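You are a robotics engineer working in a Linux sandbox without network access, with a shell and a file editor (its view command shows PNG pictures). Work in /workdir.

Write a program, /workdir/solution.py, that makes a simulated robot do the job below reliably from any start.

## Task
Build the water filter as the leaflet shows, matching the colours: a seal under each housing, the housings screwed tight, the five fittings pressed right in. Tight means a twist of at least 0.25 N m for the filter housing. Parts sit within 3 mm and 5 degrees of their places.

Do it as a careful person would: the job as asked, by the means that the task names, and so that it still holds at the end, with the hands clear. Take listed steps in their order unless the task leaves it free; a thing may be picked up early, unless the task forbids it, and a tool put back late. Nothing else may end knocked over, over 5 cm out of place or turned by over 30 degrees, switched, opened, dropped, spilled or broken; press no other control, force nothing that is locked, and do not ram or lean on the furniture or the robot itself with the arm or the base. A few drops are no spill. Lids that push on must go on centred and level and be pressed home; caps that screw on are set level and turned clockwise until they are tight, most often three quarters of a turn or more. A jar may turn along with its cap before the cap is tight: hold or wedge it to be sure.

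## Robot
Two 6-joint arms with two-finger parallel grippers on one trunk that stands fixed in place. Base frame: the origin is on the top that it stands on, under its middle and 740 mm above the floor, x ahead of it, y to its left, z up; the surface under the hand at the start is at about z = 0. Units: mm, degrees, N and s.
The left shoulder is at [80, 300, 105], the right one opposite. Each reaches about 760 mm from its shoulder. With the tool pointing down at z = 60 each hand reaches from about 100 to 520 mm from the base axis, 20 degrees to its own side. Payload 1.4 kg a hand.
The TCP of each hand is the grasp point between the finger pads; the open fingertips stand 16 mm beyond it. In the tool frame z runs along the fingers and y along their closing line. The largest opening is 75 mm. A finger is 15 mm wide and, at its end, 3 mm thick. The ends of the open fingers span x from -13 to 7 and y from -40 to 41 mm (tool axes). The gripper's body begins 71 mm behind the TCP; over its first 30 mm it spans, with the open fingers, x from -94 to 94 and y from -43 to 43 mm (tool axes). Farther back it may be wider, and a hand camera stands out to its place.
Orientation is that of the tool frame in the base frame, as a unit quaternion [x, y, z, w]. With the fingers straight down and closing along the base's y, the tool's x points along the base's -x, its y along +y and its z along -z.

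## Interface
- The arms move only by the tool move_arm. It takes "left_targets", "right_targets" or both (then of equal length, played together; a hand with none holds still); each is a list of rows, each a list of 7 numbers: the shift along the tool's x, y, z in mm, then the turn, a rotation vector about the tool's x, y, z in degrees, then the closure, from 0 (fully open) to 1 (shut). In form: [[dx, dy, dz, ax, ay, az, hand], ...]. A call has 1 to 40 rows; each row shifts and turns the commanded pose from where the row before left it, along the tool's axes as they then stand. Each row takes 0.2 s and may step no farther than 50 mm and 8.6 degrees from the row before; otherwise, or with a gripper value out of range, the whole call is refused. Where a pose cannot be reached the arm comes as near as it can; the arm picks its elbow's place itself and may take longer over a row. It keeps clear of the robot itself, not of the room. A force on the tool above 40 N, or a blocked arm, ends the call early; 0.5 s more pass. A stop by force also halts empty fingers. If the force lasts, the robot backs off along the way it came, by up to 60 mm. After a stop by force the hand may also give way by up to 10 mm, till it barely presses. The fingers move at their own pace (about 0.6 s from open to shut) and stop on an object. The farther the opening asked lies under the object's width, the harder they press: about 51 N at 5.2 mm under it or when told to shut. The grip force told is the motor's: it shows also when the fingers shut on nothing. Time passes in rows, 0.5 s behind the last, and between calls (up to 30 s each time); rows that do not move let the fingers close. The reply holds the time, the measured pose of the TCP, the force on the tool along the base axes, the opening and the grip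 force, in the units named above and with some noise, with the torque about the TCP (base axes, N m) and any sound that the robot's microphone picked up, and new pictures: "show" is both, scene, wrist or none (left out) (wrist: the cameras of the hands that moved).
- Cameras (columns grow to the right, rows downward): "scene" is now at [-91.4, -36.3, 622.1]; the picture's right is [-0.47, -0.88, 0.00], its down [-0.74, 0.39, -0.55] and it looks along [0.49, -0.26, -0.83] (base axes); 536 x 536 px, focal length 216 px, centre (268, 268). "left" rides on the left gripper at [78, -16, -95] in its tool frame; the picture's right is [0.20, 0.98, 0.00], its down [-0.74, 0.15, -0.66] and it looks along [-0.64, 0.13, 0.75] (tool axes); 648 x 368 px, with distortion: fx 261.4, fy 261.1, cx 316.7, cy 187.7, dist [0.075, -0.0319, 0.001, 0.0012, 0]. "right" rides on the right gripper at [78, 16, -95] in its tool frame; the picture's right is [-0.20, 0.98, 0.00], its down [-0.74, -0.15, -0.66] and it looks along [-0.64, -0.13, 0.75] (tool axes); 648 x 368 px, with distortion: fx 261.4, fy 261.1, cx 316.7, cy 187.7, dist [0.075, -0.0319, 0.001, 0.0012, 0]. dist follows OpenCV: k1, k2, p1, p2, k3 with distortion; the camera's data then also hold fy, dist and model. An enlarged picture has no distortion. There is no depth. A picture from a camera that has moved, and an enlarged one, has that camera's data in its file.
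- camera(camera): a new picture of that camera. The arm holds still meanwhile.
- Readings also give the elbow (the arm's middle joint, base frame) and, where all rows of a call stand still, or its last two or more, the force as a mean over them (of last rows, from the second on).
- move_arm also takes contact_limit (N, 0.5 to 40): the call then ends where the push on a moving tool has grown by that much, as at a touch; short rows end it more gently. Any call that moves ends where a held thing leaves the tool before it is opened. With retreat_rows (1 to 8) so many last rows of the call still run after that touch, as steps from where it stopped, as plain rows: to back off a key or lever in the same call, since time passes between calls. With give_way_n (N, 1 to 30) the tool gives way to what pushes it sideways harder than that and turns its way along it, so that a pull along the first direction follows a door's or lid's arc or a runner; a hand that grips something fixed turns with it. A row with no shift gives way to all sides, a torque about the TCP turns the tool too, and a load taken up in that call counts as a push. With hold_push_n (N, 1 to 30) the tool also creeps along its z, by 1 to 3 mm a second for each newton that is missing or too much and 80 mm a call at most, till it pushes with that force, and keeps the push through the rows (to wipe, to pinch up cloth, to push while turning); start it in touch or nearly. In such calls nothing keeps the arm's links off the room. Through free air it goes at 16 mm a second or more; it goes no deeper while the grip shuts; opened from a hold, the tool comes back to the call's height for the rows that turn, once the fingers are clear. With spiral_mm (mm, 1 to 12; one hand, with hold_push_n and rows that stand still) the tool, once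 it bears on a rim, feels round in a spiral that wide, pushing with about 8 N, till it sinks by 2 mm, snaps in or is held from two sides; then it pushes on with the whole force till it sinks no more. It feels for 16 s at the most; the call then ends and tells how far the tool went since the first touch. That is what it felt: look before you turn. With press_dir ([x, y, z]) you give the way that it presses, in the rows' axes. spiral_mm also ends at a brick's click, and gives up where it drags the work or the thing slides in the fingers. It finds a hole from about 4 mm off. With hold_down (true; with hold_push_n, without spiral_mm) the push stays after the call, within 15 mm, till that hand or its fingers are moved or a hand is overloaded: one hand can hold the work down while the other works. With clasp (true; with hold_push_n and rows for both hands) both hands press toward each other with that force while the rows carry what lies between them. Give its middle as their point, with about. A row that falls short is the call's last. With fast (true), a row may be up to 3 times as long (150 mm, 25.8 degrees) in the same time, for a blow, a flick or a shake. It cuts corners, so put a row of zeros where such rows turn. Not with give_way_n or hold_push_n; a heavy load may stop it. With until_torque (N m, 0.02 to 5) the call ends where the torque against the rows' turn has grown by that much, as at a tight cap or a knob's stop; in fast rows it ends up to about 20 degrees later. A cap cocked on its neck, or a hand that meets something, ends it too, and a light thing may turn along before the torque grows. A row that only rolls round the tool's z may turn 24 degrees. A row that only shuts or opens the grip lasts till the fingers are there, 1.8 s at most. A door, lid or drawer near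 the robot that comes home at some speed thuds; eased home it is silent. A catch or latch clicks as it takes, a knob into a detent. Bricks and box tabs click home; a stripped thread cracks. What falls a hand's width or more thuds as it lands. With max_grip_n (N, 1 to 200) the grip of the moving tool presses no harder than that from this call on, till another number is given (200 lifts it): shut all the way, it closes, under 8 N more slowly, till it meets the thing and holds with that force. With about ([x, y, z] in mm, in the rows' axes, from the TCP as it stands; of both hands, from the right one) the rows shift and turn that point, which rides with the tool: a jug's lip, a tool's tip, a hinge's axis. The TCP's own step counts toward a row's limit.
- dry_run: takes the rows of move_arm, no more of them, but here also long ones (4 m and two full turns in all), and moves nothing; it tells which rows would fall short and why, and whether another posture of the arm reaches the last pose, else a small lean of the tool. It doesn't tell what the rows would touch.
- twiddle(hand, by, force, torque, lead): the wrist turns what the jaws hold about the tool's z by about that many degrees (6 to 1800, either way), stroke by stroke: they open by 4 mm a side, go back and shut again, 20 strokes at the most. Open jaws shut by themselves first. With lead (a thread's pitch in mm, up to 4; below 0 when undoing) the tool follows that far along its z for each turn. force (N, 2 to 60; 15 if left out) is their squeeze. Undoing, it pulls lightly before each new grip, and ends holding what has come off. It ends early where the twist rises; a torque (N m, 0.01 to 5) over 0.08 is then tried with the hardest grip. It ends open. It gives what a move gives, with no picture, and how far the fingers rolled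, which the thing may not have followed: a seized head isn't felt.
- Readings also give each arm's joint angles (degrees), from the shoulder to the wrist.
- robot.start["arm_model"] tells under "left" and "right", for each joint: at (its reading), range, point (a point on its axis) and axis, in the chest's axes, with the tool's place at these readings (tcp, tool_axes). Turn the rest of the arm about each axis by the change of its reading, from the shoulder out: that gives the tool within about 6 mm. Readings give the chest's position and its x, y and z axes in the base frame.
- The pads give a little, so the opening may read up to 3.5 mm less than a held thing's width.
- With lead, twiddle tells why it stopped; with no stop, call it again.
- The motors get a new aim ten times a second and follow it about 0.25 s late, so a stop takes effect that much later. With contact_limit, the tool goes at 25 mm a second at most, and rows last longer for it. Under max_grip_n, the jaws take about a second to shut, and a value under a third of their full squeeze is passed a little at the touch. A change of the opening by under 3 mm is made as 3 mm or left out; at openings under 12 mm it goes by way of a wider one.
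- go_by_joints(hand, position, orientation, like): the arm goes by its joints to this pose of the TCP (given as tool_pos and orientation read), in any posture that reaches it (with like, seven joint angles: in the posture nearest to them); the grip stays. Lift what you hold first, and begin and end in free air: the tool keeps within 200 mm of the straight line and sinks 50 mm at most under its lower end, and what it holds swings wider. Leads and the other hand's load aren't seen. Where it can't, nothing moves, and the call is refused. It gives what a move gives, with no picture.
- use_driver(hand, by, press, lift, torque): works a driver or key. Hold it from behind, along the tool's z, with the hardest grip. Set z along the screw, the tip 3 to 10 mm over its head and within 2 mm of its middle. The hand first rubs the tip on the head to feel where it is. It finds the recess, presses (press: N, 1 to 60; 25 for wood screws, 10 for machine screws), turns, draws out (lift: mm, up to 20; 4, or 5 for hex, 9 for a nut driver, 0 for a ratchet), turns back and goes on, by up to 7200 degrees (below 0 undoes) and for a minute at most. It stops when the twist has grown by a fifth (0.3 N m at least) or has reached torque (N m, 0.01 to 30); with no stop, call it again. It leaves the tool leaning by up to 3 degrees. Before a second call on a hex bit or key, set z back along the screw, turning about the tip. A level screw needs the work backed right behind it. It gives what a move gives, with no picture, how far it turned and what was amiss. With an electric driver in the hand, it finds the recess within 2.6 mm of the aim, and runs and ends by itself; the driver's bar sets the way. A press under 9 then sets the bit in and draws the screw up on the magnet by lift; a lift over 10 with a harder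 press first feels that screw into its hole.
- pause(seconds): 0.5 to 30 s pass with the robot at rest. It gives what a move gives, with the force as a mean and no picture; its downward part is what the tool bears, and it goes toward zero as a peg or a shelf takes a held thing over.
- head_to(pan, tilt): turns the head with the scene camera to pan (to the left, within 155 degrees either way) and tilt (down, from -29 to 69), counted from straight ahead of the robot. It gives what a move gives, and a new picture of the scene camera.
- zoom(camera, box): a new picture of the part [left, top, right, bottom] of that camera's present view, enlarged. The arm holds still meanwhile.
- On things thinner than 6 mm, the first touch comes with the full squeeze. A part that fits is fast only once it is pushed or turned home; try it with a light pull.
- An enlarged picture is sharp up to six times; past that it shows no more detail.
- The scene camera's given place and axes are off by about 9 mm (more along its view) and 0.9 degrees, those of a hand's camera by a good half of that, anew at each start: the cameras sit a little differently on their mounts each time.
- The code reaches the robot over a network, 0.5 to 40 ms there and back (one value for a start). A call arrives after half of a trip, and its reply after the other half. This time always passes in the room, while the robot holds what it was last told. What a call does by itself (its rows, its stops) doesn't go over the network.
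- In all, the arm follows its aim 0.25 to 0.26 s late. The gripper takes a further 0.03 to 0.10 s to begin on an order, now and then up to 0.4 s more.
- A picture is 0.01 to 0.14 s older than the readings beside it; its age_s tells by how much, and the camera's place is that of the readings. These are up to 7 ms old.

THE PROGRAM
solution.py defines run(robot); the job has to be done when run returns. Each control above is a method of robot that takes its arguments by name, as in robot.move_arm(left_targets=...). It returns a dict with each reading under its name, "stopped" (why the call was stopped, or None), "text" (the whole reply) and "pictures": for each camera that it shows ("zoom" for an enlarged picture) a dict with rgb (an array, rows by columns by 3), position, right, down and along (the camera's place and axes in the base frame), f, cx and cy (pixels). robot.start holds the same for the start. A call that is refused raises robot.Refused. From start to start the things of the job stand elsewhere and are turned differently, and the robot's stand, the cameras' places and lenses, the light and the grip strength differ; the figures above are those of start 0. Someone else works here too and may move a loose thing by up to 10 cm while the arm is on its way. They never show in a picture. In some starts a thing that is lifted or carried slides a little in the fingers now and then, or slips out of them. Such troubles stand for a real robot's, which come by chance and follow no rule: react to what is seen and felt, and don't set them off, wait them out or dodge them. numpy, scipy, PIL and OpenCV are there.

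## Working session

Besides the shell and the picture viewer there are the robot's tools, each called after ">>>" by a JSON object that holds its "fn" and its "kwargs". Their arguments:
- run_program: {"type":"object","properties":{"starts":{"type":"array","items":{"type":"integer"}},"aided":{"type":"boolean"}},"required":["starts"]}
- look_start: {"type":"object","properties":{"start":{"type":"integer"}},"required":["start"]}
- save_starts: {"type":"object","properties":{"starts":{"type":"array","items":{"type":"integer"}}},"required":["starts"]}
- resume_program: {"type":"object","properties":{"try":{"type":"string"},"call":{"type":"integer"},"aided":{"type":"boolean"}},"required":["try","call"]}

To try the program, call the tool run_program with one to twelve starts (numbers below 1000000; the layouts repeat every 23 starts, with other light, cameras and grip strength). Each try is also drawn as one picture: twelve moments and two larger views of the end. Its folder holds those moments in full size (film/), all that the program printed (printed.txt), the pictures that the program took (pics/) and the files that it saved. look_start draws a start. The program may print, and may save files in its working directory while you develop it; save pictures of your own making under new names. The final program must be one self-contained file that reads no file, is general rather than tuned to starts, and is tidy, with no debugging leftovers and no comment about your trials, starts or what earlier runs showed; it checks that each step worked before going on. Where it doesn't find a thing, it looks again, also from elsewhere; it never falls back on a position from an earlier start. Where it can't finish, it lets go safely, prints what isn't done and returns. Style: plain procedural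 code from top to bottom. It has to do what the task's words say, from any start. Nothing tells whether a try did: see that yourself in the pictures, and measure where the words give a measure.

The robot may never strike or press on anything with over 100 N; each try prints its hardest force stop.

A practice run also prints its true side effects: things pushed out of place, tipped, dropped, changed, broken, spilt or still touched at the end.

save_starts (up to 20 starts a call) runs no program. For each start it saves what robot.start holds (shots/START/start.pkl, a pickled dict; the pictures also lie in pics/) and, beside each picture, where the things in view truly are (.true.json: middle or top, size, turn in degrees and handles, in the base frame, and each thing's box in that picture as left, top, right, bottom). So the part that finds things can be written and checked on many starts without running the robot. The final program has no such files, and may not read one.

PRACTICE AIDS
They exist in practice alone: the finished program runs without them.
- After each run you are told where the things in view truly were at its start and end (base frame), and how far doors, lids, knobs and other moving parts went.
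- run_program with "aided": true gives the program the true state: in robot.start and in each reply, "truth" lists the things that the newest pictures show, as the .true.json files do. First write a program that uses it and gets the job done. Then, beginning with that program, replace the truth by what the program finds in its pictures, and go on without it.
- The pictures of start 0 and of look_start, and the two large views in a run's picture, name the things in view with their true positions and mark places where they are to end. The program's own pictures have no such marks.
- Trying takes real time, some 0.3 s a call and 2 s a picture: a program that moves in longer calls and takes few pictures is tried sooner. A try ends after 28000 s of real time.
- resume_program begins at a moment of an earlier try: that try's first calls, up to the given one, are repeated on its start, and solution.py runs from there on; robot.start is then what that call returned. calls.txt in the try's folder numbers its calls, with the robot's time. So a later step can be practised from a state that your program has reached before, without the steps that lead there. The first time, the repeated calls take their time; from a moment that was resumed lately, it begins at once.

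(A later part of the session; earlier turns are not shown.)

>>> {"fn": "run_program", "kwargs": {"starts": [24,47,70,33,56,79,48,51,54,55,58,43]}}

```text
start 24: the program ran to its end; ended at 1559 s after 474 calls; force stops 0; side effects: none; picture: runs/049_start24/film.png
truly, at the start (base frame, mm): filter base middle [293.0, -115.0, 27.0], turned -90.0 degrees; seal ring middle [426.0, -28.0, 19.0], turned 90.0 degrees; sediment cartridge middle [80.0, -90.0, 48.0], turned 79.0 degrees; seal ring middle [426.0, -115.0, 19.0], turned 90.0 degrees; carbon cartridge middle [501.0, -214.0, 48.0], turned 77.0 degrees; seal ring middle [426.0, -202.0, 19.0], turned 90.0 degrees; resin cartridge middle [510.0, -76.0, 48.0], turned 26.0 degrees; filter housing middle [281.0, 70.0, 28.0], turned 170.0 degrees; filter housing middle [237.0, 186.0, 53.0], turned 96.0 degrees; filter housing middle [449.0, 120.0, 28.0], turned -97.0 degrees; inlet elbow middle [519.0, -154.0, 8.0], turned 31.0 degrees; drain bung middle [514.0, -5.0, 11.0], turned -12.0 degrees; tap knob middle [623.0, -351.0, 15.0], turned 110.0 degrees; swan spout middle [242.0, -347.0, 75.0], turned -99.0 degrees; pilot nozzle middle [398.0, 300.0, 38.0], turned 90.0 degrees; flame probe middle [398.0, 258.0, 38.0], turned 90.0 degrees
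truly, at the end (base frame, mm): filter base middle [293.0, -115.0, 27.0], turned -90.0 degrees; seal ring middle [426.0, -28.0, 19.0], turned 90.0 degrees; sediment cartridge middle [80.0, -90.0, 48.0], turned 79.0 degrees; seal ring middle [426.0, -115.0, 19.0], turned 90.0 degrees; carbon cartridge middle [501.0, -214.0, 48.0], turned 77.0 degrees; seal ring middle [426.0, -202.0, 19.0], turned 90.0 degrees; resin cartridge middle [510.0, -76.0, 48.0], turned 26.0 degrees; filter housing middle [280.0, 69.0, 28.0], turned 75.0 degrees; filter housing middle [237.0, 186.0, 53.0], turned 96.0 degrees; filter housing middle [449.0, 120.0, 28.0], turned -97.0 degrees; inlet elbow middle [239.0, -7.0, 54.0], turned -91.0 degrees; pressure gauge middle [247.0, -61.0, 52.0], turned -81.0 degrees; drain bung middle [247.0, -115.0, 50.0], turned 131.0 degrees; tap knob middle [247.0, -169.0, 52.0], turned 165.0 degrees; swan spout middle [220.0, -224.0, 101.0], turned -88.0 degrees
the fingers missed the gauge
the right arm could not reach a place
the right arm could not reach a place
the right arm could not reach a place
 calls 474 cpu 652

start 47: the program ran to its end; ended at 1189 s after 406 calls; force stops 0; side effects: none; picture: runs/049_start47/film.png
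truly, at the start (base frame, mm): filter base middle [293.0, -115.0, 27.0], turned -90.0 degrees; seal ring middle [426.0, -28.0, 19.0], turned 90.0 degrees; sediment cartridge middle [80.0, -90.0, 48.0], turned 79.0 degrees; seal ring middle [426.0, -115.0, 19.0], turned 90.0 degrees; carbon cartridge middle [501.0, -214.0, 48.0], turned 77.0 degrees; seal ring middle [426.0, -202.0, 19.0], turned 90.0 degrees; resin cartridge middle [510.0, -76.0, 48.0], turned 26.0 degrees; filter housing middle [281.0, 70.0, 28.0], turned 170.0 degrees; filter housing middle [237.0, 186.0, 53.0], turned 96.0 degrees; filter housing middle [449.0, 120.0, 28.0], turned -97.0 degrees; inlet elbow middle [519.0, -154.0, 8.0], turned 31.0 degrees; drain bung middle [514.0, -5.0, 11.0], turned -12.0 degrees; tap knob middle [623.0, -351.0, 15.0], turned 110.0 degrees; swan spout middle [242.0, -347.0, 75.0], turned -99.0 degrees; pilot nozzle middle [398.0, 300.0, 38.0], turned 90.0 degrees; flame probe middle [398.0, 258.0, 38.0], turned 90.0 degrees
truly, at the end (base frame, mm): filter base middle [293.0, -115.0, 27.0], turned -90.0 degrees; seal ring middle [426.0, -28.0, 19.0], turned 90.0 degrees; sediment cartridge middle [80.0, -90.0, 48.0], turned 79.0 degrees; seal ring middle [426.0, -115.0, 19.0], turned 90.0 degrees; carbon cartridge middle [501.0, -214.0, 48.0], turned 77.0 degrees; seal ring middle [426.0, -202.0, 19.0], turned 90.0 degrees; resin cartridge middle [510.0, -76.0, 48.0], turned 26.0 degrees; filter housing middle [281.0, 70.0, 28.0], turned 170.0 degrees; filter housing middle [237.0, 186.0, 53.0], turned 96.0 degrees; filter housing middle [449.0, 120.0, 28.0], turned -97.0 degrees; inlet elbow middle [239.0, -7.0, 54.0], turned -90.0 degrees; pressure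 gauge middle [247.0, -61.0, 52.0], turned -134.0 degrees; drain bung middle [247.0, -115.0, 49.0], turned 139.0 degrees; tap knob middle [247.0, -169.0, 52.0], turned 166.0 degrees; swan spout middle [219.0, -223.0, 101.0], turned -89.0 degrees
 calls 406 cpu 364

start 70: the program ran to its end; ended at 1721 s after 512 calls; force stops 0; side effects: none; picture: runs/049_start70/film.png
truly, at the start (base frame, mm): filter base middle [293.0, -115.0, 27.0], turned -90.0 degrees; seal ring middle [426.0, -28.0, 19.0], turned 90.0 degrees; sediment cartridge middle [80.0, -90.0, 48.0], turned 79.0 degrees; seal ring middle [426.0, -115.0, 19.0], turned 90.0 degrees; carbon cartridge middle [501.0, -214.0, 48.0], turned 77.0 degrees; seal ring middle [426.0, -202.0, 19.0], turned 90.0 degrees; resin cartridge middle [510.0, -76.0, 48.0], turned 26.0 degrees; filter housing middle [281.0, 70.0, 28.0], turned 170.0 degrees; filter housing middle [237.0, 186.0, 53.0], turned 96.0 degrees; filter housing middle [449.0, 120.0, 28.0], turned -97.0 degrees; inlet elbow middle [519.0, -154.0, 8.0], turned 31.0 degrees; drain bung middle [514.0, -5.0, 11.0], turned -12.0 degrees; tap knob middle [623.0, -351.0, 15.0], turned 110.0 degrees; swan spout middle [242.0, -347.0, 75.0], turned -99.0 degrees; pilot nozzle middle [398.0, 300.0, 38.0], turned 90.0 degrees; flame probe middle [398.0, 258.0, 38.0], turned 90.0 degrees
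truly, at the end (base frame, mm): filter base middle [293.0, -113.0, 27.0], turned -90.0 degrees; seal ring middle [426.0, -28.0, 19.0], turned 90.0 degrees; sediment cartridge middle [80.0, -90.0, 48.0], turned 79.0 degrees; seal ring middle [426.0, -115.0, 19.0], turned 90.0 degrees; carbon cartridge middle [501.0, -214.0, 48.0], turned 77.0 degrees; seal ring middle [426.0, -202.0, 19.0], turned 90.0 degrees; resin cartridge middle [510.0, -76.0, 48.0], turned 26.0 degrees; filter housing middle [281.0, 70.0, 28.0], turned 170.0 degrees; filter housing middle [237.0, 186.0, 53.0], turned 96.0 degrees; filter housing middle [449.0, 120.0, 28.0], turned -97.0 degrees; inlet elbow middle [240.0, -4.0, 54.0], turned -92.0 degrees; pressure gauge middle [148.0, -361.0, 19.0], turned -110.0 degrees; drain bung middle [247.0, -112.0, 49.0], turned 180.0 degrees; tap knob middle [246.0, -166.0, 52.0], turned 114.0 degrees; swan spout middle [218.0, -221.0, 101.0], turned -89.0 degrees
the fingers missed the gauge
the right arm could not reach a place
the right arm could not reach a place
the gauge does not keep still
the right arm could not reach a place
Not done gauge
 calls 512 cpu 706

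start 33: the program ran to its end; ended at 1480 s after 596 calls; force stops 0; side effects: none; picture: runs/049_start33/film.png
truly, at the start (base frame, mm): filter base middle [307.0, -318.0, 27.0], turned -91.0 degrees; seal ring middle [447.0, -247.0, 19.0], turned 88.0 degrees; sediment cartridge middle [127.0, -211.0, 48.0], turned -133.0 degrees; seal ring middle [444.0, -334.0, 19.0], turned 88.0 degrees; carbon cartridge middle [190.0, -273.0, 48.0], turned 178.0 degrees; seal ring middle [441.0, -420.0, 19.0], turned 88.0 degrees; resin cartridge middle [316.0, -138.0, 48.0], turned -44.0 degrees; filter housing middle [124.0, -78.0, 28.0], turned -121.0 degrees; filter housing middle [295.0, -21.0, 28.0], turned -12.0 degrees; filter housing middle [474.0, -24.0, 28.0], turned -7.0 degrees; inlet elbow middle [362.0, -621.0, 8.0], turned 164.0 degrees; pressure gauge middle [536.0, -610.0, 19.0], turned -98.0 degrees; drain bung middle [156.0, -506.0, 11.0], turned -8.0 degrees; tap knob middle [192.0, -452.0, 15.0], turned -51.0 degrees; swan spout middle [258.0, -560.0, 75.0], turned -90.0 degrees; jet manifold middle [430.0, 300.0, 13.0], turned -90.0 degrees
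truly, at the end (base frame, mm): filter base middle [307.0, -318.0, 27.0], turned -91.0 degrees; seal ring middle [447.0, -247.0, 19.0], turned 88.0 degrees; sediment cartridge middle [127.0, -211.0, 48.0], turned -133.0 degrees; seal ring middle [444.0, -334.0, 19.0], turned 88.0 degrees; carbon cartridge middle [190.0, -273.0, 48.0], turned 178.0 degrees; seal ring middle [441.0, -420.0, 19.0], turned 88.0 degrees; resin cartridge middle [316.0, -138.0, 48.0], turned -44.0 degrees; filter housing middle [124.0, -78.0, 28.0], turned -121.0 degrees; filter housing middle [295.0, -21.0, 28.0], turned -12.0 degrees; filter housing middle [474.0, -24.0, 28.0], turned -7.0 degrees; inlet elbow middle [179.0, 169.0, 8.0], turned -56.0 degrees; pressure gauge middle [262.0, -263.0, 53.0], turned -54.0 degrees; drain bung middle [261.0, -317.0, 49.0], turned 139.0 degrees; tap knob middle [260.0, -372.0, 52.0], turned 135.0 degrees; swan spout middle [231.0, -425.0, 102.0], turned -91.0 degrees
the bung is not pressed home
the elbow cannot be brought to its place
the elbow cannot be brought to its place
the elbow cannot be brought to its place
Not done elbow
 calls 596 cpu 367

start 56: the program ran to its end; ended at 1829 s after 702 calls; force stops 0; side effects: none; picture: runs/049_start56/film.png
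truly, at the start (base frame, mm): filter base middle [307.0, -318.0, 27.0], turned -91.0 degrees; seal ring middle [447.0, -247.0, 19.0], turned 88.0 degrees; sediment cartridge middle [127.0, -211.0, 48.0], turned -133.0 degrees; seal ring middle [444.0, -334.0, 19.0], turned 88.0 degrees; carbon cartridge middle [190.0, -273.0, 48.0], turned 178.0 degrees; seal ring middle [441.0, -420.0, 19.0], turned 88.0 degrees; resin cartridge middle [316.0, -138.0, 48.0], turned -44.0 degrees; filter housing middle [124.0, -78.0, 28.0], turned -121.0 degrees; filter housing middle [295.0, -21.0, 28.0], turned -12.0 degrees; filter housing middle [474.0, -24.0, 28.0], turned -7.0 degrees; inlet elbow middle [362.0, -621.0, 8.0], turned 164.0 degrees; pressure gauge middle [536.0, -610.0, 19.0], turned -98.0 degrees; drain bung middle [156.0, -506.0, 11.0], turned -8.0 degrees; tap knob middle [192.0, -452.0, 15.0], turned -51.0 degrees; swan spout middle [258.0, -560.0, 75.0], turned -90.0 degrees; jet manifold middle [430.0, 300.0, 13.0], turned -90.0 degrees
truly, at the end (base frame, mm): filter base middle [307.0, -318.0, 27.0], turned -91.0 degrees; seal ring middle [447.0, -247.0, 19.0], turned 88.0 degrees; sediment cartridge middle [127.0, -211.0, 48.0], turned -133.0 degrees; seal ring middle [444.0, -334.0, 19.0], turned 88.0 degrees; carbon cartridge middle [190.0, -273.0, 48.0], turned 178.0 degrees; seal ring middle [441.0, -420.0, 19.0], turned 88.0 degrees; resin cartridge middle [316.0, -138.0, 48.0], turned -44.0 degrees; filter housing middle [124.0, -78.0, 28.0], turned -121.0 degrees; filter housing middle [295.0, -21.0, 28.0], turned -12.0 degrees; filter housing middle [474.0, -24.0, 28.0], turned -7.0 degrees; inlet elbow middle [185.0, 146.0, 8.0],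 turned -51.0 degrees; pressure gauge middle [262.0, -263.0, 52.0], turned -82.0 degrees; drain bung middle [261.0, -317.0, 49.0], turned -128.0 degrees; tap knob middle [260.0, -371.0, 52.0], turned -147.0 degrees; swan spout middle [231.0, -425.0, 101.0], turned -92.0 degrees
the bung is not pressed home
the gauge does not keep still
the elbow cannot be brought to its place
the elbow cannot be brought to its place
the elbow cannot be brought to its place
Not done elbow
 calls 702 cpu 477

start 79: the program ran to its end; ended at 1458 s after 592 calls; force stops 0; side effects: none; picture: runs/049_start79/film.png
truly, at the start (base frame, mm): filter base middle [307.0, -318.0, 27.0], turned -91.0 degrees; seal ring middle [447.0, -247.0, 19.0], turned 88.0 degrees; sediment cartridge middle [127.0, -211.0, 48.0], turned -133.0 degrees; seal ring middle [444.0, -334.0, 19.0], turned 88.0 degrees; carbon cartridge middle [190.0, -273.0, 48.0], turned 178.0 degrees; seal ring middle [441.0, -420.0, 19.0], turned 88.0 degrees; resin cartridge middle [316.0, -138.0, 48.0], turned -44.0 degrees; filter housing middle [124.0, -78.0, 28.0], turned -121.0 degrees; filter housing middle [295.0, -21.0, 28.0], turned -12.0 degrees; filter housing middle [474.0, -24.0, 28.0], turned -7.0 degrees; inlet elbow middle [362.0, -621.0, 8.0], turned 164.0 degrees; pressure gauge middle [536.0, -610.0, 19.0], turned -98.0 degrees; drain bung middle [156.0, -506.0, 11.0], turned -8.0 degrees; tap knob middle [192.0, -452.0, 15.0], turned -51.0 degrees; swan spout middle [258.0, -560.0, 75.0], turned -90.0 degrees; jet manifold middle [430.0, 300.0, 13.0], turned -90.0 degrees
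truly, at the end (base frame, mm): filter base middle [307.0, -318.0, 27.0], turned -91.0 degrees; seal ring middle [447.0, -247.0, 19.0], turned 88.0 degrees; sediment cartridge middle [127.0, -211.0, 48.0], turned -133.0 degrees; seal ring middle [444.0, -334.0, 19.0], turned 88.0 degrees; carbon cartridge middle [190.0, -273.0, 48.0], turned 178.0 degrees; seal ring middle [441.0, -420.0, 19.0], turned 88.0 degrees; resin cartridge middle [316.0, -138.0, 48.0], turned -44.0 degrees; filter housing middle [124.0, -78.0, 28.0], turned -121.0 degrees; filter housing middle [295.0, -21.0, 28.0], turned -12.0 degrees; filter housing middle [474.0, -24.0, 28.0], turned -7.0 degrees; inlet elbow middle [180.0, 69.0, 8.0], turned -108.0 degrees; pressure gauge middle [262.0, -263.0, 52.0], turned -50.0 degrees; drain bung middle [261.0, -317.0, 50.0], turned -131.0 degrees; tap knob middle [260.0, -372.0, 52.0], turned 165.0 degrees; swan spout middle [231.0, -425.0, 101.0], turned -90.0 degrees
the elbow cannot be brought to its place
the elbow cannot be brought to its place
the elbow cannot be brought to its place
Not done elbow
 calls 592 cpu 286

start 48: the program ran to its end; ended at 1571 s after 583 calls; force stops 0; side effects: none; picture: runs/049_start48/film.png
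truly, at the start (base frame, mm): filter base middle [293.0, -315.0, 27.0], turned -90.0 degrees; seal ring middle [427.0, -156.0, 19.0], turned 92.0 degrees; sediment cartridge middle [250.0, -124.0, 48.0], turned 71.0 degrees; seal ring middle [429.0, -243.0, 19.0], turned 92.0 degrees; carbon cartridge middle [511.0, -309.0, 48.0], turned -162.0 degrees; seal ring middle [432.0, -330.0, 19.0], turned 92.0 degrees; resin cartridge middle [515.0, -100.0, 48.0], turned -167.0 degrees; filter housing middle [133.0, -130.0, 28.0], turned -65.0 degrees; filter housing middle [286.0, -32.0, 28.0], turned -10.0 degrees; filter housing middle [493.0, -13.0, 28.0], turned 9.0 degrees; inlet elbow middle [198.0, -611.0, 8.0], turned -175.0 degrees; drain bung middle [176.0, -519.0, 11.0], turned 175.0 degrees; tap knob middle [433.0, -598.0, 12.0], turned 39.0 degrees; swan spout middle [288.0, -579.0, 75.0], turned -83.0 degrees; jet manifold middle [430.0, 300.0, 13.0], turned -90.0 degrees; seal board middle [429.0, -243.0, 9.0], turned -88.0 degrees
truly, at the end (base frame, mm): filter base middle [290.0, -314.0, 27.0], turned -90.0 degrees; seal ring middle [427.0, -156.0, 19.0], turned 92.0 degrees; sediment cartridge middle [250.0, -124.0, 48.0], turned 71.0 degrees; seal ring middle [429.0, -243.0, 19.0], turned 92.0 degrees; carbon cartridge middle [511.0, -309.0, 48.0], turned -162.0 degrees; seal ring middle [432.0, -330.0, 19.0], turned 92.0 degrees; resin cartridge middle [515.0, -100.0, 48.0], turned -167.0 degrees; filter housing middle [133.0, -130.0, 28.0], turned -65.0 degrees; filter housing middle [286.0, -32.0, 28.0], turned -10.0 degrees; filter housing middle [493.0, -13.0, 28.0], turned 9.0 degrees; inlet elbow middle [237.0, -206.0, 54.0], turned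 -91.0 degrees; pressure gauge middle [244.0, -260.0, 52.0], turned 16.0 degrees; drain bung middle [244.0, -314.0, 51.0], turned 166.0 degrees; tap knob middle [244.0, -368.0, 52.0], turned 166.0 degrees; swan spout middle [217.0, -422.0, 102.0], turned -90.0 degrees
the left arm was stopped in row 19 (left hand): the arm was blocked
the bung has to be brought in anew
the left arm was stopped in row 21 (left hand): the arm was blocked
the bung is not pressed home
the gauge does not keep still
the gauge does not keep still
 calls 583 cpu 542

start 51: the program ran to its end; ended at 1081 s after 439 calls; force stops 0; side effects: none; picture: runs/049_start51/film.png
truly, at the start (base frame, mm): filter base middle [302.0, -221.0, 27.0], turned -89.0 degrees; seal ring middle [423.0, -127.0, 19.0], turned 90.0 degrees; sediment cartridge middle [432.0, -39.0, 48.0], turned 92.0 degrees; seal ring middle [424.0, -214.0, 19.0], turned 90.0 degrees; carbon cartridge middle [500.0, -153.0, 48.0], turned 125.0 degrees; seal ring middle [425.0, -301.0, 19.0], turned 90.0 degrees; resin cartridge middle [280.0, 93.0, 48.0], turned 108.0 degrees; filter housing middle [145.0, 2.0, 28.0], turned -35.0 degrees; filter housing middle [277.0, 0.0, 53.0], turned 99.0 degrees; filter housing middle [412.0, 86.0, 28.0], turned -4.0 degrees; inlet elbow middle [362.0, -510.0, 8.0], turned -51.0 degrees; pressure gauge middle [485.0, -396.0, 19.0], turned 123.0 degrees; drain bung middle [134.0, -187.0, 11.0], turned -53.0 degrees; tap knob middle [506.0, -222.0, 15.0], turned -31.0 degrees; swan spout middle [124.0, -494.0, 75.0], turned -83.0 degrees; spark plug middle [398.0, 242.0, 38.0], turned 90.0 degrees
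truly, at the end (base frame, mm): filter base middle [302.0, -221.0, 27.0], turned -89.0 degrees; seal ring middle [423.0, -127.0, 19.0], turned 90.0 degrees; sediment cartridge middle [432.0, -39.0, 48.0], turned 92.0 degrees; seal ring middle [424.0, -214.0, 19.0], turned 90.0 degrees; carbon cartridge middle [500.0, -153.0, 48.0], turned 125.0 degrees; seal ring middle [425.0, -301.0, 19.0], turned 90.0 degrees; resin cartridge middle [280.0, 93.0, 48.0], turned 108.0 degrees; filter housing middle [145.0, 2.0, 28.0], turned -35.0 degrees; filter housing middle [277.0, 0.0, 53.0], turned 99.0 degrees; filter housing middle [412.0, 86.0, 28.0], turned -4.0 degrees; inlet elbow middle [246.0, -115.0, 54.0], turned -87.0 degrees; pressure gauge middle [255.0, -168.0, 52.0], turned 169.0 degrees; drain bung middle [256.0, -222.0, 49.0], turned -107.0 degrees; tap knob middle [257.0, -276.0, 52.0], turned 105.0 degrees; swan spout middle [230.0, -331.0, 101.0], turned -89.0 degrees
 calls 439 cpu 168

start 54: the program ran to its end; ended at 1047 s after 452 calls; force stops 0; side effects: none; picture: runs/049_start54/film.png
truly, at the start (base frame, mm): filter base middle [218.0, -122.0, 27.0], turned 100.0 degrees; seal ring middle [416.0, -32.0, 19.0], turned 87.0 degrees; sediment cartridge middle [286.0, 68.0, 48.0], turned -26.0 degrees; seal ring middle [411.0, -118.0, 19.0], turned 87.0 degrees; carbon cartridge middle [376.0, 60.0, 48.0], turned 9.0 degrees; seal ring middle [406.0, -205.0, 19.0], turned 87.0 degrees; resin cartridge middle [464.0, 203.0, 48.0], turned 88.0 degrees; filter housing middle [197.0, 192.0, 28.0], turned 10.0 degrees; filter housing middle [313.0, 169.0, 28.0], turned -119.0 degrees; filter housing middle [450.0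, 110.0, 53.0], turned 93.0 degrees; inlet elbow middle [510.0, -409.0, 8.0], turned -46.0 degrees; pressure gauge middle [358.0, -422.0, 19.0], turned 69.0 degrees; drain bung middle [341.0, -170.0, 11.0], turned 72.0 degrees; tap knob middle [425.0, -421.0, 15.0], turned 11.0 degrees; swan spout middle [258.0, -360.0, 75.0], turned -90.0 degrees; pilot nozzle middle [398.0, 300.0, 38.0], turned 90.0 degrees
truly, at the end (base frame, mm): filter base middle [218.0, -122.0, 27.0], turned 100.0 degrees; seal ring middle [416.0, -32.0, 19.0], turned 87.0 degrees; sediment cartridge middle [286.0, 68.0, 48.0], turned -26.0 degrees; seal ring middle [411.0, -118.0, 19.0], turned 87.0 degrees; carbon cartridge middle [376.0, 60.0, 48.0], turned 9.0 degrees; seal ring middle [406.0, -205.0, 19.0], turned 87.0 degrees; resin cartridge middle [464.0, 203.0, 48.0], turned 88.0 degrees; filter housing middle [197.0, 192.0, 28.0], turned 10.0 degrees; filter housing middle [313.0, 169.0, 28.0], turned -119.0 degrees; filter housing middle [450.0, 110.0, 53.0], turned 93.0 degrees; inlet elbow middle [290.0, -219.0, 54.0], turned 99.0 degrees; pressure gauge middle [273.0, -167.0, 52.0], turned -31.0 degrees; drain bung middle [263.0, -114.0, 49.0], turned 13.0 degrees; tap knob middle [254.0, -61.0, 52.0], turned -49.0 degrees; swan spout middle [271.0, -2.0, 101.0], turned 99.0 degrees
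the elbow cannot be brought to its place
 calls 452 cpu 181

start 55: the program ran to its end; ended at 991 s after 429 calls; force stops 0; side effects: none; picture: runs/049_start55/film.png
truly, at the start (base frame, mm): filter base middle [293.0, -165.0, 27.0], turned -90.0 degrees; seal ring middle [426.0, -78.0, 19.0], turned 90.0 degrees; sediment cartridge middle [502.0, 168.0, 48.0], turned 16.0 degrees; seal ring middle [426.0, -165.0, 19.0], turned 90.0 degrees; carbon cartridge middle [478.0, 18.0, 48.0], turned -82.0 degrees; seal ring middle [426.0, -252.0, 19.0], turned 90.0 degrees; resin cartridge middle [135.0, -63.0, 48.0], turned 61.0 degrees; filter housing middle [246.0, 99.0, 28.0], turned 23.0 degrees; filter housing middle [412.0, 10.0, 28.0], turned 90.0 degrees; filter housing middle [428.0, 109.0, 53.0], turned 100.0 degrees; inlet elbow middle [207.0, -339.0, 8.0], turned -61.0 degrees; pressure gauge middle [493.0, -314.0, 19.0], turned -64.0 degrees; drain bung middle [514.0, -150.0, 11.0], turned -80.0 degrees; tap knob middle [505.0, -236.0, 15.0], turned 68.0 degrees; swan spout middle [276.0, -427.0, 75.0], turned -99.0 degrees; spark plug middle [398.0, 292.0, 38.0], turned 90.0 degrees
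truly, at the end (base frame, mm): filter base middle [286.0, -160.0, 27.0], turned -92.0 degrees; seal ring middle [426.0, -78.0, 19.0], turned 90.0 degrees; sediment cartridge middle [502.0, 168.0, 48.0], turned 16.0 degrees; seal ring middle [426.0, -165.0, 19.0], turned 90.0 degrees; carbon cartridge middle [478.0, 18.0, 48.0], turned -82.0 degrees; seal ring middle [426.0, -252.0, 19.0], turned 90.0 degrees; resin cartridge middle [135.0, -63.0, 48.0], turned 61.0 degrees; filter housing middle [246.0, 99.0, 28.0], turned 23.0 degrees; filter housing middle [412.0, 10.0, 28.0], turned 90.0 degrees; filter housing middle [428.0, 109.0, 53.0], turned 100.0 degrees; inlet elbow middle [236.0, -51.0, 54.0], turned -92.0 degrees; pressure gauge middle [242.0, -105.0, 52.0], turned -12.0 degrees; drain bung middle [240.0, -159.0, 49.0], turned 165.0 degrees; tap knob middle [238.0, -213.0, 52.0], turned 165.0 degrees; swan spout middle [209.0, -267.0, 101.0], turned -91.0 degrees
 calls 429 cpu 152

start 58: the program ran to its end; ended at 810 s after 346 calls; force stops 0; side effects: none; picture: runs/049_start58/film.png
truly, at the start (base frame, mm): filter base middle [298.0, -150.0, 27.0], turned -93.0 degrees; seal ring middle [426.0, -78.0, 19.0], turned 90.0 degrees; sediment cartridge middle [506.0, 73.0, 48.0], turned 111.0 degrees; seal ring middle [426.0, -165.0, 19.0], turned 90.0 degrees; carbon cartridge middle [265.0, 59.0, 48.0], turned 130.0 degrees; seal ring middle [426.0, -252.0, 19.0], turned 90.0 degrees; resin cartridge middle [112.0, -155.0, 48.0], turned 12.0 degrees; filter housing middle [126.0, -33.0, 28.0], turned 165.0 degrees; filter housing middle [430.0, 46.0, 28.0], turned 95.0 degrees; filter housing middle [544.0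, 155.0, 28.0], turned -162.0 degrees; inlet elbow middle [426.0, -429.0, 8.0], turned 69.0 degrees; pressure gauge middle [495.0, -274.0, 19.0], turned -99.0 degrees; drain bung middle [190.0, -197.0, 11.0], turned 71.0 degrees; tap knob middle [503.0, -179.0, 15.0], turned -128.0 degrees; swan spout middle [256.0, -432.0, 75.0], turned -78.0 degrees; spark plug middle [398.0, 292.0, 38.0], turned 90.0 degrees
truly, at the end (base frame, mm): filter base middle [298.0, -150.0, 27.0], turned -93.0 degrees; seal ring middle [426.0, -78.0, 19.0], turned 90.0 degrees; sediment cartridge middle [506.0, 73.0, 48.0], turned 111.0 degrees; seal ring middle [426.0, -165.0, 19.0], turned 90.0 degrees; carbon cartridge middle [265.0, 59.0, 48.0], turned 130.0 degrees; seal ring middle [426.0, -252.0, 19.0], turned 90.0 degrees; resin cartridge middle [112.0, -155.0, 48.0], turned 12.0 degrees; filter housing middle [126.0, -33.0, 28.0], turned 165.0 degrees; filter housing middle [430.0, 46.0, 28.0], turned 95.0 degrees; filter housing middle [544.0, 155.0, 28.0], turned -162.0 degrees; inlet elbow middle [250.0, -40.0, 54.0], turned -93.0 degrees; pressure gauge middle [255.0, -94.0, 52.0], turned -72.0 degrees; drain bung middle [252.0, -148.0, 49.0], turned 165.0 degrees; tap knob middle [249.0, -202.0, 52.0], turned 176.0 degrees; swan spout middle [218.0, -254.0, 101.0], turned -92.0 degrees
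 calls 346 cpu 122

start 43: the program ran to its end; ended at 976 s after 397 calls; force stops 0; side effects: none; picture: runs/049_start43/film.png
truly, at the start (base frame, mm): filter base middle [293.0, -217.0, 27.0], turned -92.0 degrees; seal ring middle [414.0, -133.0, 19.0], turned 94.0 degrees; sediment cartridge middle [223.0, 31.0, 48.0], turned -177.0 degrees; seal ring middle [419.0, -220.0, 19.0], turned 94.0 degrees; carbon cartridge middle [155.0, -246.0, 48.0], turned -150.0 degrees; seal ring middle [425.0, -307.0, 19.0], turned 94.0 degrees; resin cartridge middle [98.0, -164.0, 48.0], turned 58.0 degrees; filter housing middle [102.0, 108.0, 28.0], turned -76.0 degrees; filter housing middle [335.0, -11.0, 28.0], turned -12.0 degrees; filter housing middle [481.0, 42.0, 28.0], turned 113.0 degrees; inlet elbow middle [346.0, -531.0, 8.0], turned -156.0 degrees; pressure gauge middle [503.0, -197.0, 19.0], turned 180.0 degrees; tap knob middle [457.0, -506.0, 15.0], turned 122.0 degrees; swan spout middle [259.0, -460.0, 75.0], turned -88.0 degrees; spark plug middle [398.0, 242.0, 38.0], turned 90.0 degrees; pilot nozzle middle [398.0, 200.0, 38.0], turned 90.0 degrees
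truly, at the end (base frame, mm): filter base middle [293.0, -217.0, 27.0], turned -91.0 degrees; seal ring middle [414.0, -133.0, 19.0], turned 94.0 degrees; sediment cartridge middle [223.0, 31.0, 48.0], turned -177.0 degrees; seal ring middle [419.0, -220.0, 19.0], turned 94.0 degrees; carbon cartridge middle [155.0, -246.0, 48.0], turned -150.0 degrees; seal ring middle [425.0, -307.0, 19.0], turned 94.0 degrees; resin cartridge middle [98.0, -164.0, 48.0], turned 58.0 degrees; filter housing middle [102.0, 108.0, 28.0], turned -76.0 degrees; filter housing middle [335.0, -11.0, 28.0], turned -12.0 degrees; filter housing middle [481.0, 42.0, 28.0], turned 113.0 degrees; inlet elbow middle [242.0, -108.0, 54.0], turned -92.0 degrees; pressure gauge middle [248.0, -162.0, 52.0], turned -173.0 degrees; drain bung middle [247.0, -216.0, 49.0], turned -176.0 degrees; tap knob middle [245.0, -270.0, 52.0], turned -166.0 degrees; swan spout middle [216.0, -324.0, 101.0], turned -93.0 degrees
the fingers missed the elbow
the fingers missed the elbow
the fingers missed the elbow
 calls 397 cpu 189
```

```bash
cd /workdir; f(){ awk -v a="$2" -v b="$3" '$0~a{p=1} p{print} $0~b&&p{exit}' runs/049_start$1/trace.txt | grep -v '^   at\|^  review\|^  off\|^  travel\|^  drift' | sed 's/  */ /g' | cut -c1-135; }; f 33 'done gauge' 'Setback' | head -60; echo; f 70 'done bung' 'done gauge' | head -60
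```

```text
== 188 done gauge cpu 188 t 546
PLAN 189 elbow 42.1 right [ 366.6 -619.5 8.9] relay odd [ 0.7 0.3 -0.6] [-24.5 -0.6 34.6] [ 0 0 -40]
 seen 194 elbow 0.68 0.81 [ 371.1 -619.9 9.3] [ 4.4 -0.3 0.4] [ 0.3 1. -0. ] 0.4
 at 196 [ 0.2 0.6 -0.5] [-0.4 0.5 1.5]
 grip 197 33.8 32.692734 [ 0.2 0.5 -0.3] [-0.3 1.2 2.4]
 held 199 0.63 [-2. -1.2 0.8] 4.4 33.8
 LAY 199 19.3 [ 196. -535.4 8.9] [-1. 0.3 0. ]
 held 201 0.67 [-0.3 -0.2 0.5] 1.0 33.8
 seen 205 elbow 0.89 0.99 [ 178. -532.1 10.9] [ 1.8 -2.2 2. ] [-1. 0.3 0. ] 2.0
PLAN 206 elbow 28.6 right [ 178. -532.1 8.9] relay [-0.9 0. -0.3] [29.1 -7.6 23.1] [ 0 0 -28]
 BASE MOVED 210 0.50 [ 5.3 2.3 -2. -0. 0.1 0.1]
 seen 210 elbow 0.97 0.99 [ 175.4 -533.4 10.7] [-2.7 -1.3 1.8] [-0.9 0.3 0. ] 1.8
 at 213 [ 0.3 0.8 -0.8] [-2.6 0.1 4.1]
 grip 214 32.4 33 [0.8 1.8 0.2] [-1.8 0.2 1.8]
 held 216 0.88 [1.3 0. 0.2] 0.5 32.2
 BASE MOVED 216 0.51 [ 4.2 -1.7 2.7 -0.3 -0.4 -0.1]
 LAY 216 19.6 [ 152.4 -550.3 8.9] [-0.9 0.5 0. ]
 held 218 0.83 [-0.2 -0.2 0.4] 0.6 32.2
 seen 222 elbow 0.91 0.97 [ 135.1 -541.5 12.6] [ 0.3 -1.6 3.7] [-0.9 0.5 0. ] 3.7
PLAN 223 elbow 11.4 right [ 135.1 -541.5 8.9] [ 0.8 0. -0.6] [-23.7 7.6 32.4] [ 0 0 -28]
 seen 228 elbow 0.83 0.95 [ 136.8 -540.7 12.2] [1.7 0.8 3.3] [-0.9 0.5 0. ] 3.4
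PLAN 229 elbow 18.2 right [ 136.8 -540.7 8.9] [ 0.8 0. -0.6] [-23.7 7.6 32.4] [ 0 0 -28]
 seen 231 elbow 0.88 0.95 [ 135.9 -540.3 12.7] [-0.9 0.4 3.8] [-0.9 0.5 0. ] 3.8
PLAN 232 elbow 29.7 right [ 135.9 -540.3 8.8] relay [-0.9 0. -0.3] [29.1 -7.6 23.1] [ 0 0 -28]
 seen 235 elbow 0.84 0.97 [ 135.1 -541.6 11.2] [-0.8 -1.3 2.4] [-0.9 0.5 0. ] 2.0
 at 238 [ 0.6 0.7 -1.2] [-2.7 0.9 4.5]
 grip 239 32.2 33 [ 0.3 0.9 -0.6] [-1. 0.6 1.8]
 held 241 0.82 [-0.3 -0.1 1. ] 0.7 32.2
 LAY 241 21.9 [ 137.9 -531.2 8.9] [-1. 0.3 0. ]
 held 243 0.85 [-0.1 -0.1 0.1] 0.3 32.2
 seen 247 elbow 0.91 0.99 [ 118.9 -525.9 12. ] [ 0.7 -0.2 3.1] [-1. 0.3 0. ] 3.1
PLAN 248 elbow 11.3 right [ 118.9 -525.9 8.9] [ 0.8 0. -0.6] [-23.7 7.6 32.4] [ 0 0 -28]
 seen 252 elbow 0.88 0.95 [ 120. -525.6 11.9] [1.1 0.2 3. ] [-1. 0.3 -0. ] 3.0
PLAN 253 elbow 35.5 right [ 120. -525.6 8.9] relay [-0.9 0. -0.3] [29.1 -7.6 23.1] [ 0 0 -28]
 seen 255 elbow 0.92 0.97 [ 118.7 -526.4 11.4] [-1.3 -0.7 2.6] [-1. 0.3 0. ] 2.6
 at 258 [ 0.2 0.2 -0.6] [-2. 0.9 3.9]
 grip 259 32.2 33 [ 0.3 1.4 -0.1] [-2. 0.9 3.6]
 held 261 0.88 [-0.2 0.1 0.8] 0.3 32.2
 LAY 261 27.0 [196.7 112.7 8.9] [-1. -0.1 0. ]
 held 265 0.89 [ 0.1 -0. -0.1] 0.4 31.9
 seen 269 elbow 1.00 1.00 [174.5 109.5 10.6] [-1.8 -1.6 1.7] [-1. -0.1 -0. ] 1.7
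PLAN 270 elbow 11.3 right [174.5 109.5 8.9] [ 0.8 0. -0.6] [-23.7 7.6 32.4] [ 0 0 -28]
 seen 274 elbow 0.93 0.99 [173.7 111.6 12. ] [-0.8 2.2 3.1] [-1. -0.1 -0. ] 2.7
PLAN 275 elbow 29.7 left [173.7 111.6 9.3] relay [-1. 0. 0.] [31. -7.6 12.5] [ 0 0 -28]
 seen 280 elbow 0.91 0.98 [181.2 112. 8.6] [ 7.5 0.4 -0.7] [-1. -0.1 -0. ] -0.9
 at 283 [ 0.2 0.8 -0.6] [ 0.2 -0.6 2.9]
 grip 284 32.2 33 [ 0.7 2.2 -0.3] [-0.1 -2.4 2.8]
 held 286 0.82 [1.4 0.6 0.3] 1.4 32.2
 LAY 286 28.9 [160.8 108.4 8.9] [-1. -0. 0.]
 held 288 0.80 [ 0.1 -0. 0. ] 0.6 32.2
 seen 292 elbow 0.89 0.99 [139.3 108.2 8.7] [-1. -0. -0.2] [-1. 0. -0.] -0.2
Setback: the elbow cannot be brought to its place

== 128 done bung cpu 75 t 334
PLAN 129 gauge 69.0 right [ 141.7 -360.2 18.4] relay odd [-0.2 -0.1 -1. ] [ 9.7 0.9 29.2] [ 0 0 -40]
 seen 134 gauge 0.88 0.85 [ 144.3 -363.6 17.5] [ 2.6 -3.4 -0.9] [-0. -0. 1.] -1.0
 at 137 [ 4.9 0. -13.3] [0.5 3.9 2.7]
Something is in the way to the gauge
 grip 137 45.2 33.358303 [ 4.9 0. -13.3] [0.5 3.9 2.7]
Setback: the fingers missed the gauge
PLAN 141 gauge 53.7 right [ 144.3 -363.6 18.5] relay odd [-0.2 -0. -1. ] [10.3 0.3 38.6] [ 0 0 -40]
 seen 146 gauge 0.88 0.83 [ 144.4 -363. 17.5] [ 0.2 0.6 -1. ] [-0. -0. 1.] -1.0
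PLAN 147 gauge 70.9 right [ 144.4 -363. 18.5] relay odd [-0.3 -0.1 -1. ] [15.7 3.1 21.1] [ 0 0 -40]
 seen 149 gauge 0.87 0.84 [ 144.5 -364. 18.2] [ 0.1 -1.1 -0.3] [ 0. -0. 1.] -0.3
PLAN 150 gauge 52.1 right [ 144.5 -364. 18.5] relay odd [-0.2 -0. -1. ] [10.9 2. 40.1] [ 0 0 -40]
 seen 152 gauge 0.86 0.83 [ 144.6 -363.6 18.1] [ 0.1 0.4 -0.4] [ 0. -0. 1.] -0.4
PLAN 153 gauge 48.3 right [ 144.6 -363.6 18.5] relay odd [-0.2 -0. -1. ] [ 7.3 -1. 46.2] [ 0 0 -40]
 seen 157 gauge 0.84 0.84 [ 144.1 -363. 17.4] [-0.5 0.6 -1.1] [-0. -0. 1.] -1.1
PLAN 158 gauge 53.1 right [ 144.1 -363. 18.5] relay odd [-0.2 -0. -1. ] [12.3 2.9 44.7] [ 0 0 -40]
 seen 160 gauge 0.87 0.84 [ 144.4 -364. 17.9] [ 0.3 -1.1 -0.6] [-0. -0. 1.] -0.6
STOP 163 0, 0.0, 146.8, 63.2, 96.5, 25.5]
right_elbow: [-61.9, -212.8, 307.1]
right hand out of reach, approached as far as the arm can: row 1 (row 1: the arm would meet the robot's body; short by 3.0 mm and 1.0 d
right joints allow a turn about the to [0.9 3.4 2.9] [-36.1 -39.4 57.9 59.9 -8.2 24.3] [-0.7 0.7 1. -3.4 -1.6 -1.2]
Setback: the right arm could not reach a place
PLAN 166 gauge 70.3 right [ 144.4 -364. 18.5] relay odd [-0.2 -0. -1. ] [11.6 -0.2 41.2] [ 0 0 -40]
 seen 169 gauge 0.90 0.84 [ 144.3 -362.8 17.4] [-0.2 1.2 -1.1] [-0. -0. 1.] -1.1
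PLAN 170 gauge 60.5 right [ 144.3 -362.8 18.5] relay odd [-0.3 -0. -1. ] [15.4 -1.2 43. ] [ 0 0 -40]
 seen 174 gauge 0.88 0.84 [ 144.1 -363.3 17.4] [-0.2 -0.5 -1.1] [-0. -0. 1.] -1.1
PLAN 175 gauge 59.3 right [ 144.1 -363.3 18.5] relay odd [-0.2 -0. -1. ] [ 8.3 0.2 40.9] [ 0 0 -40]
 seen 177 gauge 0.91 0.83 [ 144.3 -363.1 17.5] [ 0.2 0.3 -1. ] [-0. -0. 1.] -1.0
STOP 180 3, 0.0, 147.7, 61.7, 95.4, 25.4]
right_elbow: [-55.9, -215.9, 312.1]
right hand out of reach, approached as far as the arm can: row 1 (row 1: the arm would meet the robot's body; short by 4.0 mm and 1.0 d
right joints allow a turn about the to [0.2 4.1 2.2] [-36.5 -37.8 58.5 59.5 -6.4 24.4] [-0.5 0.4 0.9 -2.2 -1. -0.9]
Setback: the right arm could not reach a place
PLAN 183 gauge 66.0 right [ 144.3 -363.1 18.5] relay odd [-0.2 -0. -1. ] [ 9.4 -0. 40.9] [ 0 0 -40]
 seen 186 gauge 0.89 0.83 [ 144.1 -362.9 17.6] [-0.1 0.1 -0.9] [-0. -0. 1.] -0.9
PLAN 187 gauge 72.7 right [ 144.1 -362.9 18.5] relay odd [-0.3 -0. -1. ] [14.7 -0.2 32.8] [ 0 0 -40]
 seen 191 gauge 0.87 0.82 [ 144.5 -364. 17.6] [ 0.4 -1.1 -0.9] [-0. -0. 1.] -0.9
PLAN 192 gauge 61.0 right [ 144.5 -364. 18.5] relay odd [-0.2 -0. -1. ] [ 8.2 -0.8 43.5] [ 0 0 -40]
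 seen 196 gauge 0.86 0.85 [ 144.3 -363.9 16.7] [-0.2 0.2 -1.8] [-0. -0. 1.] -1.8
PLAN 197 gauge 61.4 right [ 144.3 -363.9 18.5] relay odd [-0.2 -0. -1. ] [11. -0.8 42.4] [ 0 0 -40]
 seen 199 gauge 0.86 0.83 [ 144.8 -363.6 18.2] [ 0.4 0.3 -0.3] [ 0. -0. 1.] -0.3
PLAN 200 gauge 61.4 right [ 144.8 -363.6 18.5] relay odd [-0.2 -0. -1. ] [ 6.7 -1. 44.1] [ 0 0 -40]
 seen 204 gauge 0.82 0.81 [ 144.1 -362.5 18.3] [-0.7 1.1 -0.2] [-0. -0. 1.] -0.2
PLAN 205 gauge 71.7 right [ 144.1 -362.5 18.5] relay odd [-0.2 -0. -1. ] [10.5 1.4 29.8] [ 0 0 -40]
 seen 207 gauge 0.87 0.83 [ 144.3 -363.9 17.1] [ 0.2 -1.5 -1.4] [-0. -0. 1.] -1.4
Setback: the gauge does not keep still
PLAN 209 gauge 68.9 right [ 144.3 -363.9 18.5] relay odd [-0.2 -0. -1. ] [ 8.3 -0.5 40.6] [ 0 0 -40]
 seen 212 gauge 0.86 0.81 [ 143.7 -362.8 18.2] [-0.6 1.1 -0.3] [-0. -0. 1.] -0.3
PLAN 213 gauge 101.1 left [ 143.7 -362.8 18.5] relay odd [-0.1 -0.9 -0.3] [-13.7 22.4 30.6] [ 0 0 -40]
 seen 217 gauge 0.77 0.86 [ 144.3 -369.5 20.5] [ 0.7 -6.7 2. ] [ 0. -0. 1.] 2.0
PLAN 218 gauge 70.8 right [ 144.3 -369.5 18.5] relay odd [-0.3 -0.1 -1. ] [13.3 3.1 35.8] [ 0 0 -40]
 seen 222 gauge 0.86 0.82 [ 144. -363.4 17.5] [-0.3 6.1 -1. ] [-0. -0. 1.] -1.0
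PLAN 223 gauge 67.2 right [ 144. -363.4 18.5] relay odd [-0.2 -0. -1. ] [10.5 1.1 43.9] [ 0 0 -40]
 seen 227 gauge 0.84 0.81 [ 144.1 -363.3 17.5] [ 0.1 0. -1. ] [-0. -0. 1.] -1.0
PLAN 228 gauge 74.5 right [ 144.1 -363.3 18.5] relay odd [-0.2 0. -1. ] [ 8.6 -4. 42.3] [ 0 0 -40]
 seen 230 gauge 0.90 0.83 [ 144. -362.4 18.3] [-0.1 0.9 -0.2] [-0. -0. 1.] -0.2
STOP 233 5, 0.0, 147.7, 61.8, 93.0, 22.9]
right_elbow: [-58.0, -209.9, 308.9]
right hand out of reach, approached as far as the arm can: row 1 (row 1: the arm would meet the robot's body; short by 4.0 mm and 1.0 d
right joints allow a turn about the to [-0.8 1.6 2.5] [-38.3 -39.2 58.5 59.3 -4. 21.6] [-0.8 0.3 0.8 -2.4 -1. -1.3]
```

```bash
cd /workdir; ls; wc -l src/*.py; ls runs | tail -30
```

```text
build.py
dev
mont.py
pics
runs
shots
solution.py
src
src_048
start0
tab.py
   160 src/a_geometry.py
   204 src/b_shapes.py
   248 src/c_vision.py
    94 src/d_body.py
   140 src/e_paths.py
   219 src/f_motion.py
   240 src/g_survey.py
    99 src/h_calibrate.py
   266 src/i_grasps.py
   231 src/j_search.py
   169 src/k_handling.py
   278 src/l_mounting.py
    69 src/z_run.py
  2417 total
046_start33
046_start34
047_start35
047_start37
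047_start41
047_start43
048_start47
048_start48
048_start49
048_start50
048_start51
048_start52
048_start53
048_start54
048_start55
048_start56
048_start57
048_start58
049_start24
049_start33
049_start43
049_start47
049_start48
049_start51
049_start54
049_start55
049_start56
049_start58
049_start70
049_start79
```

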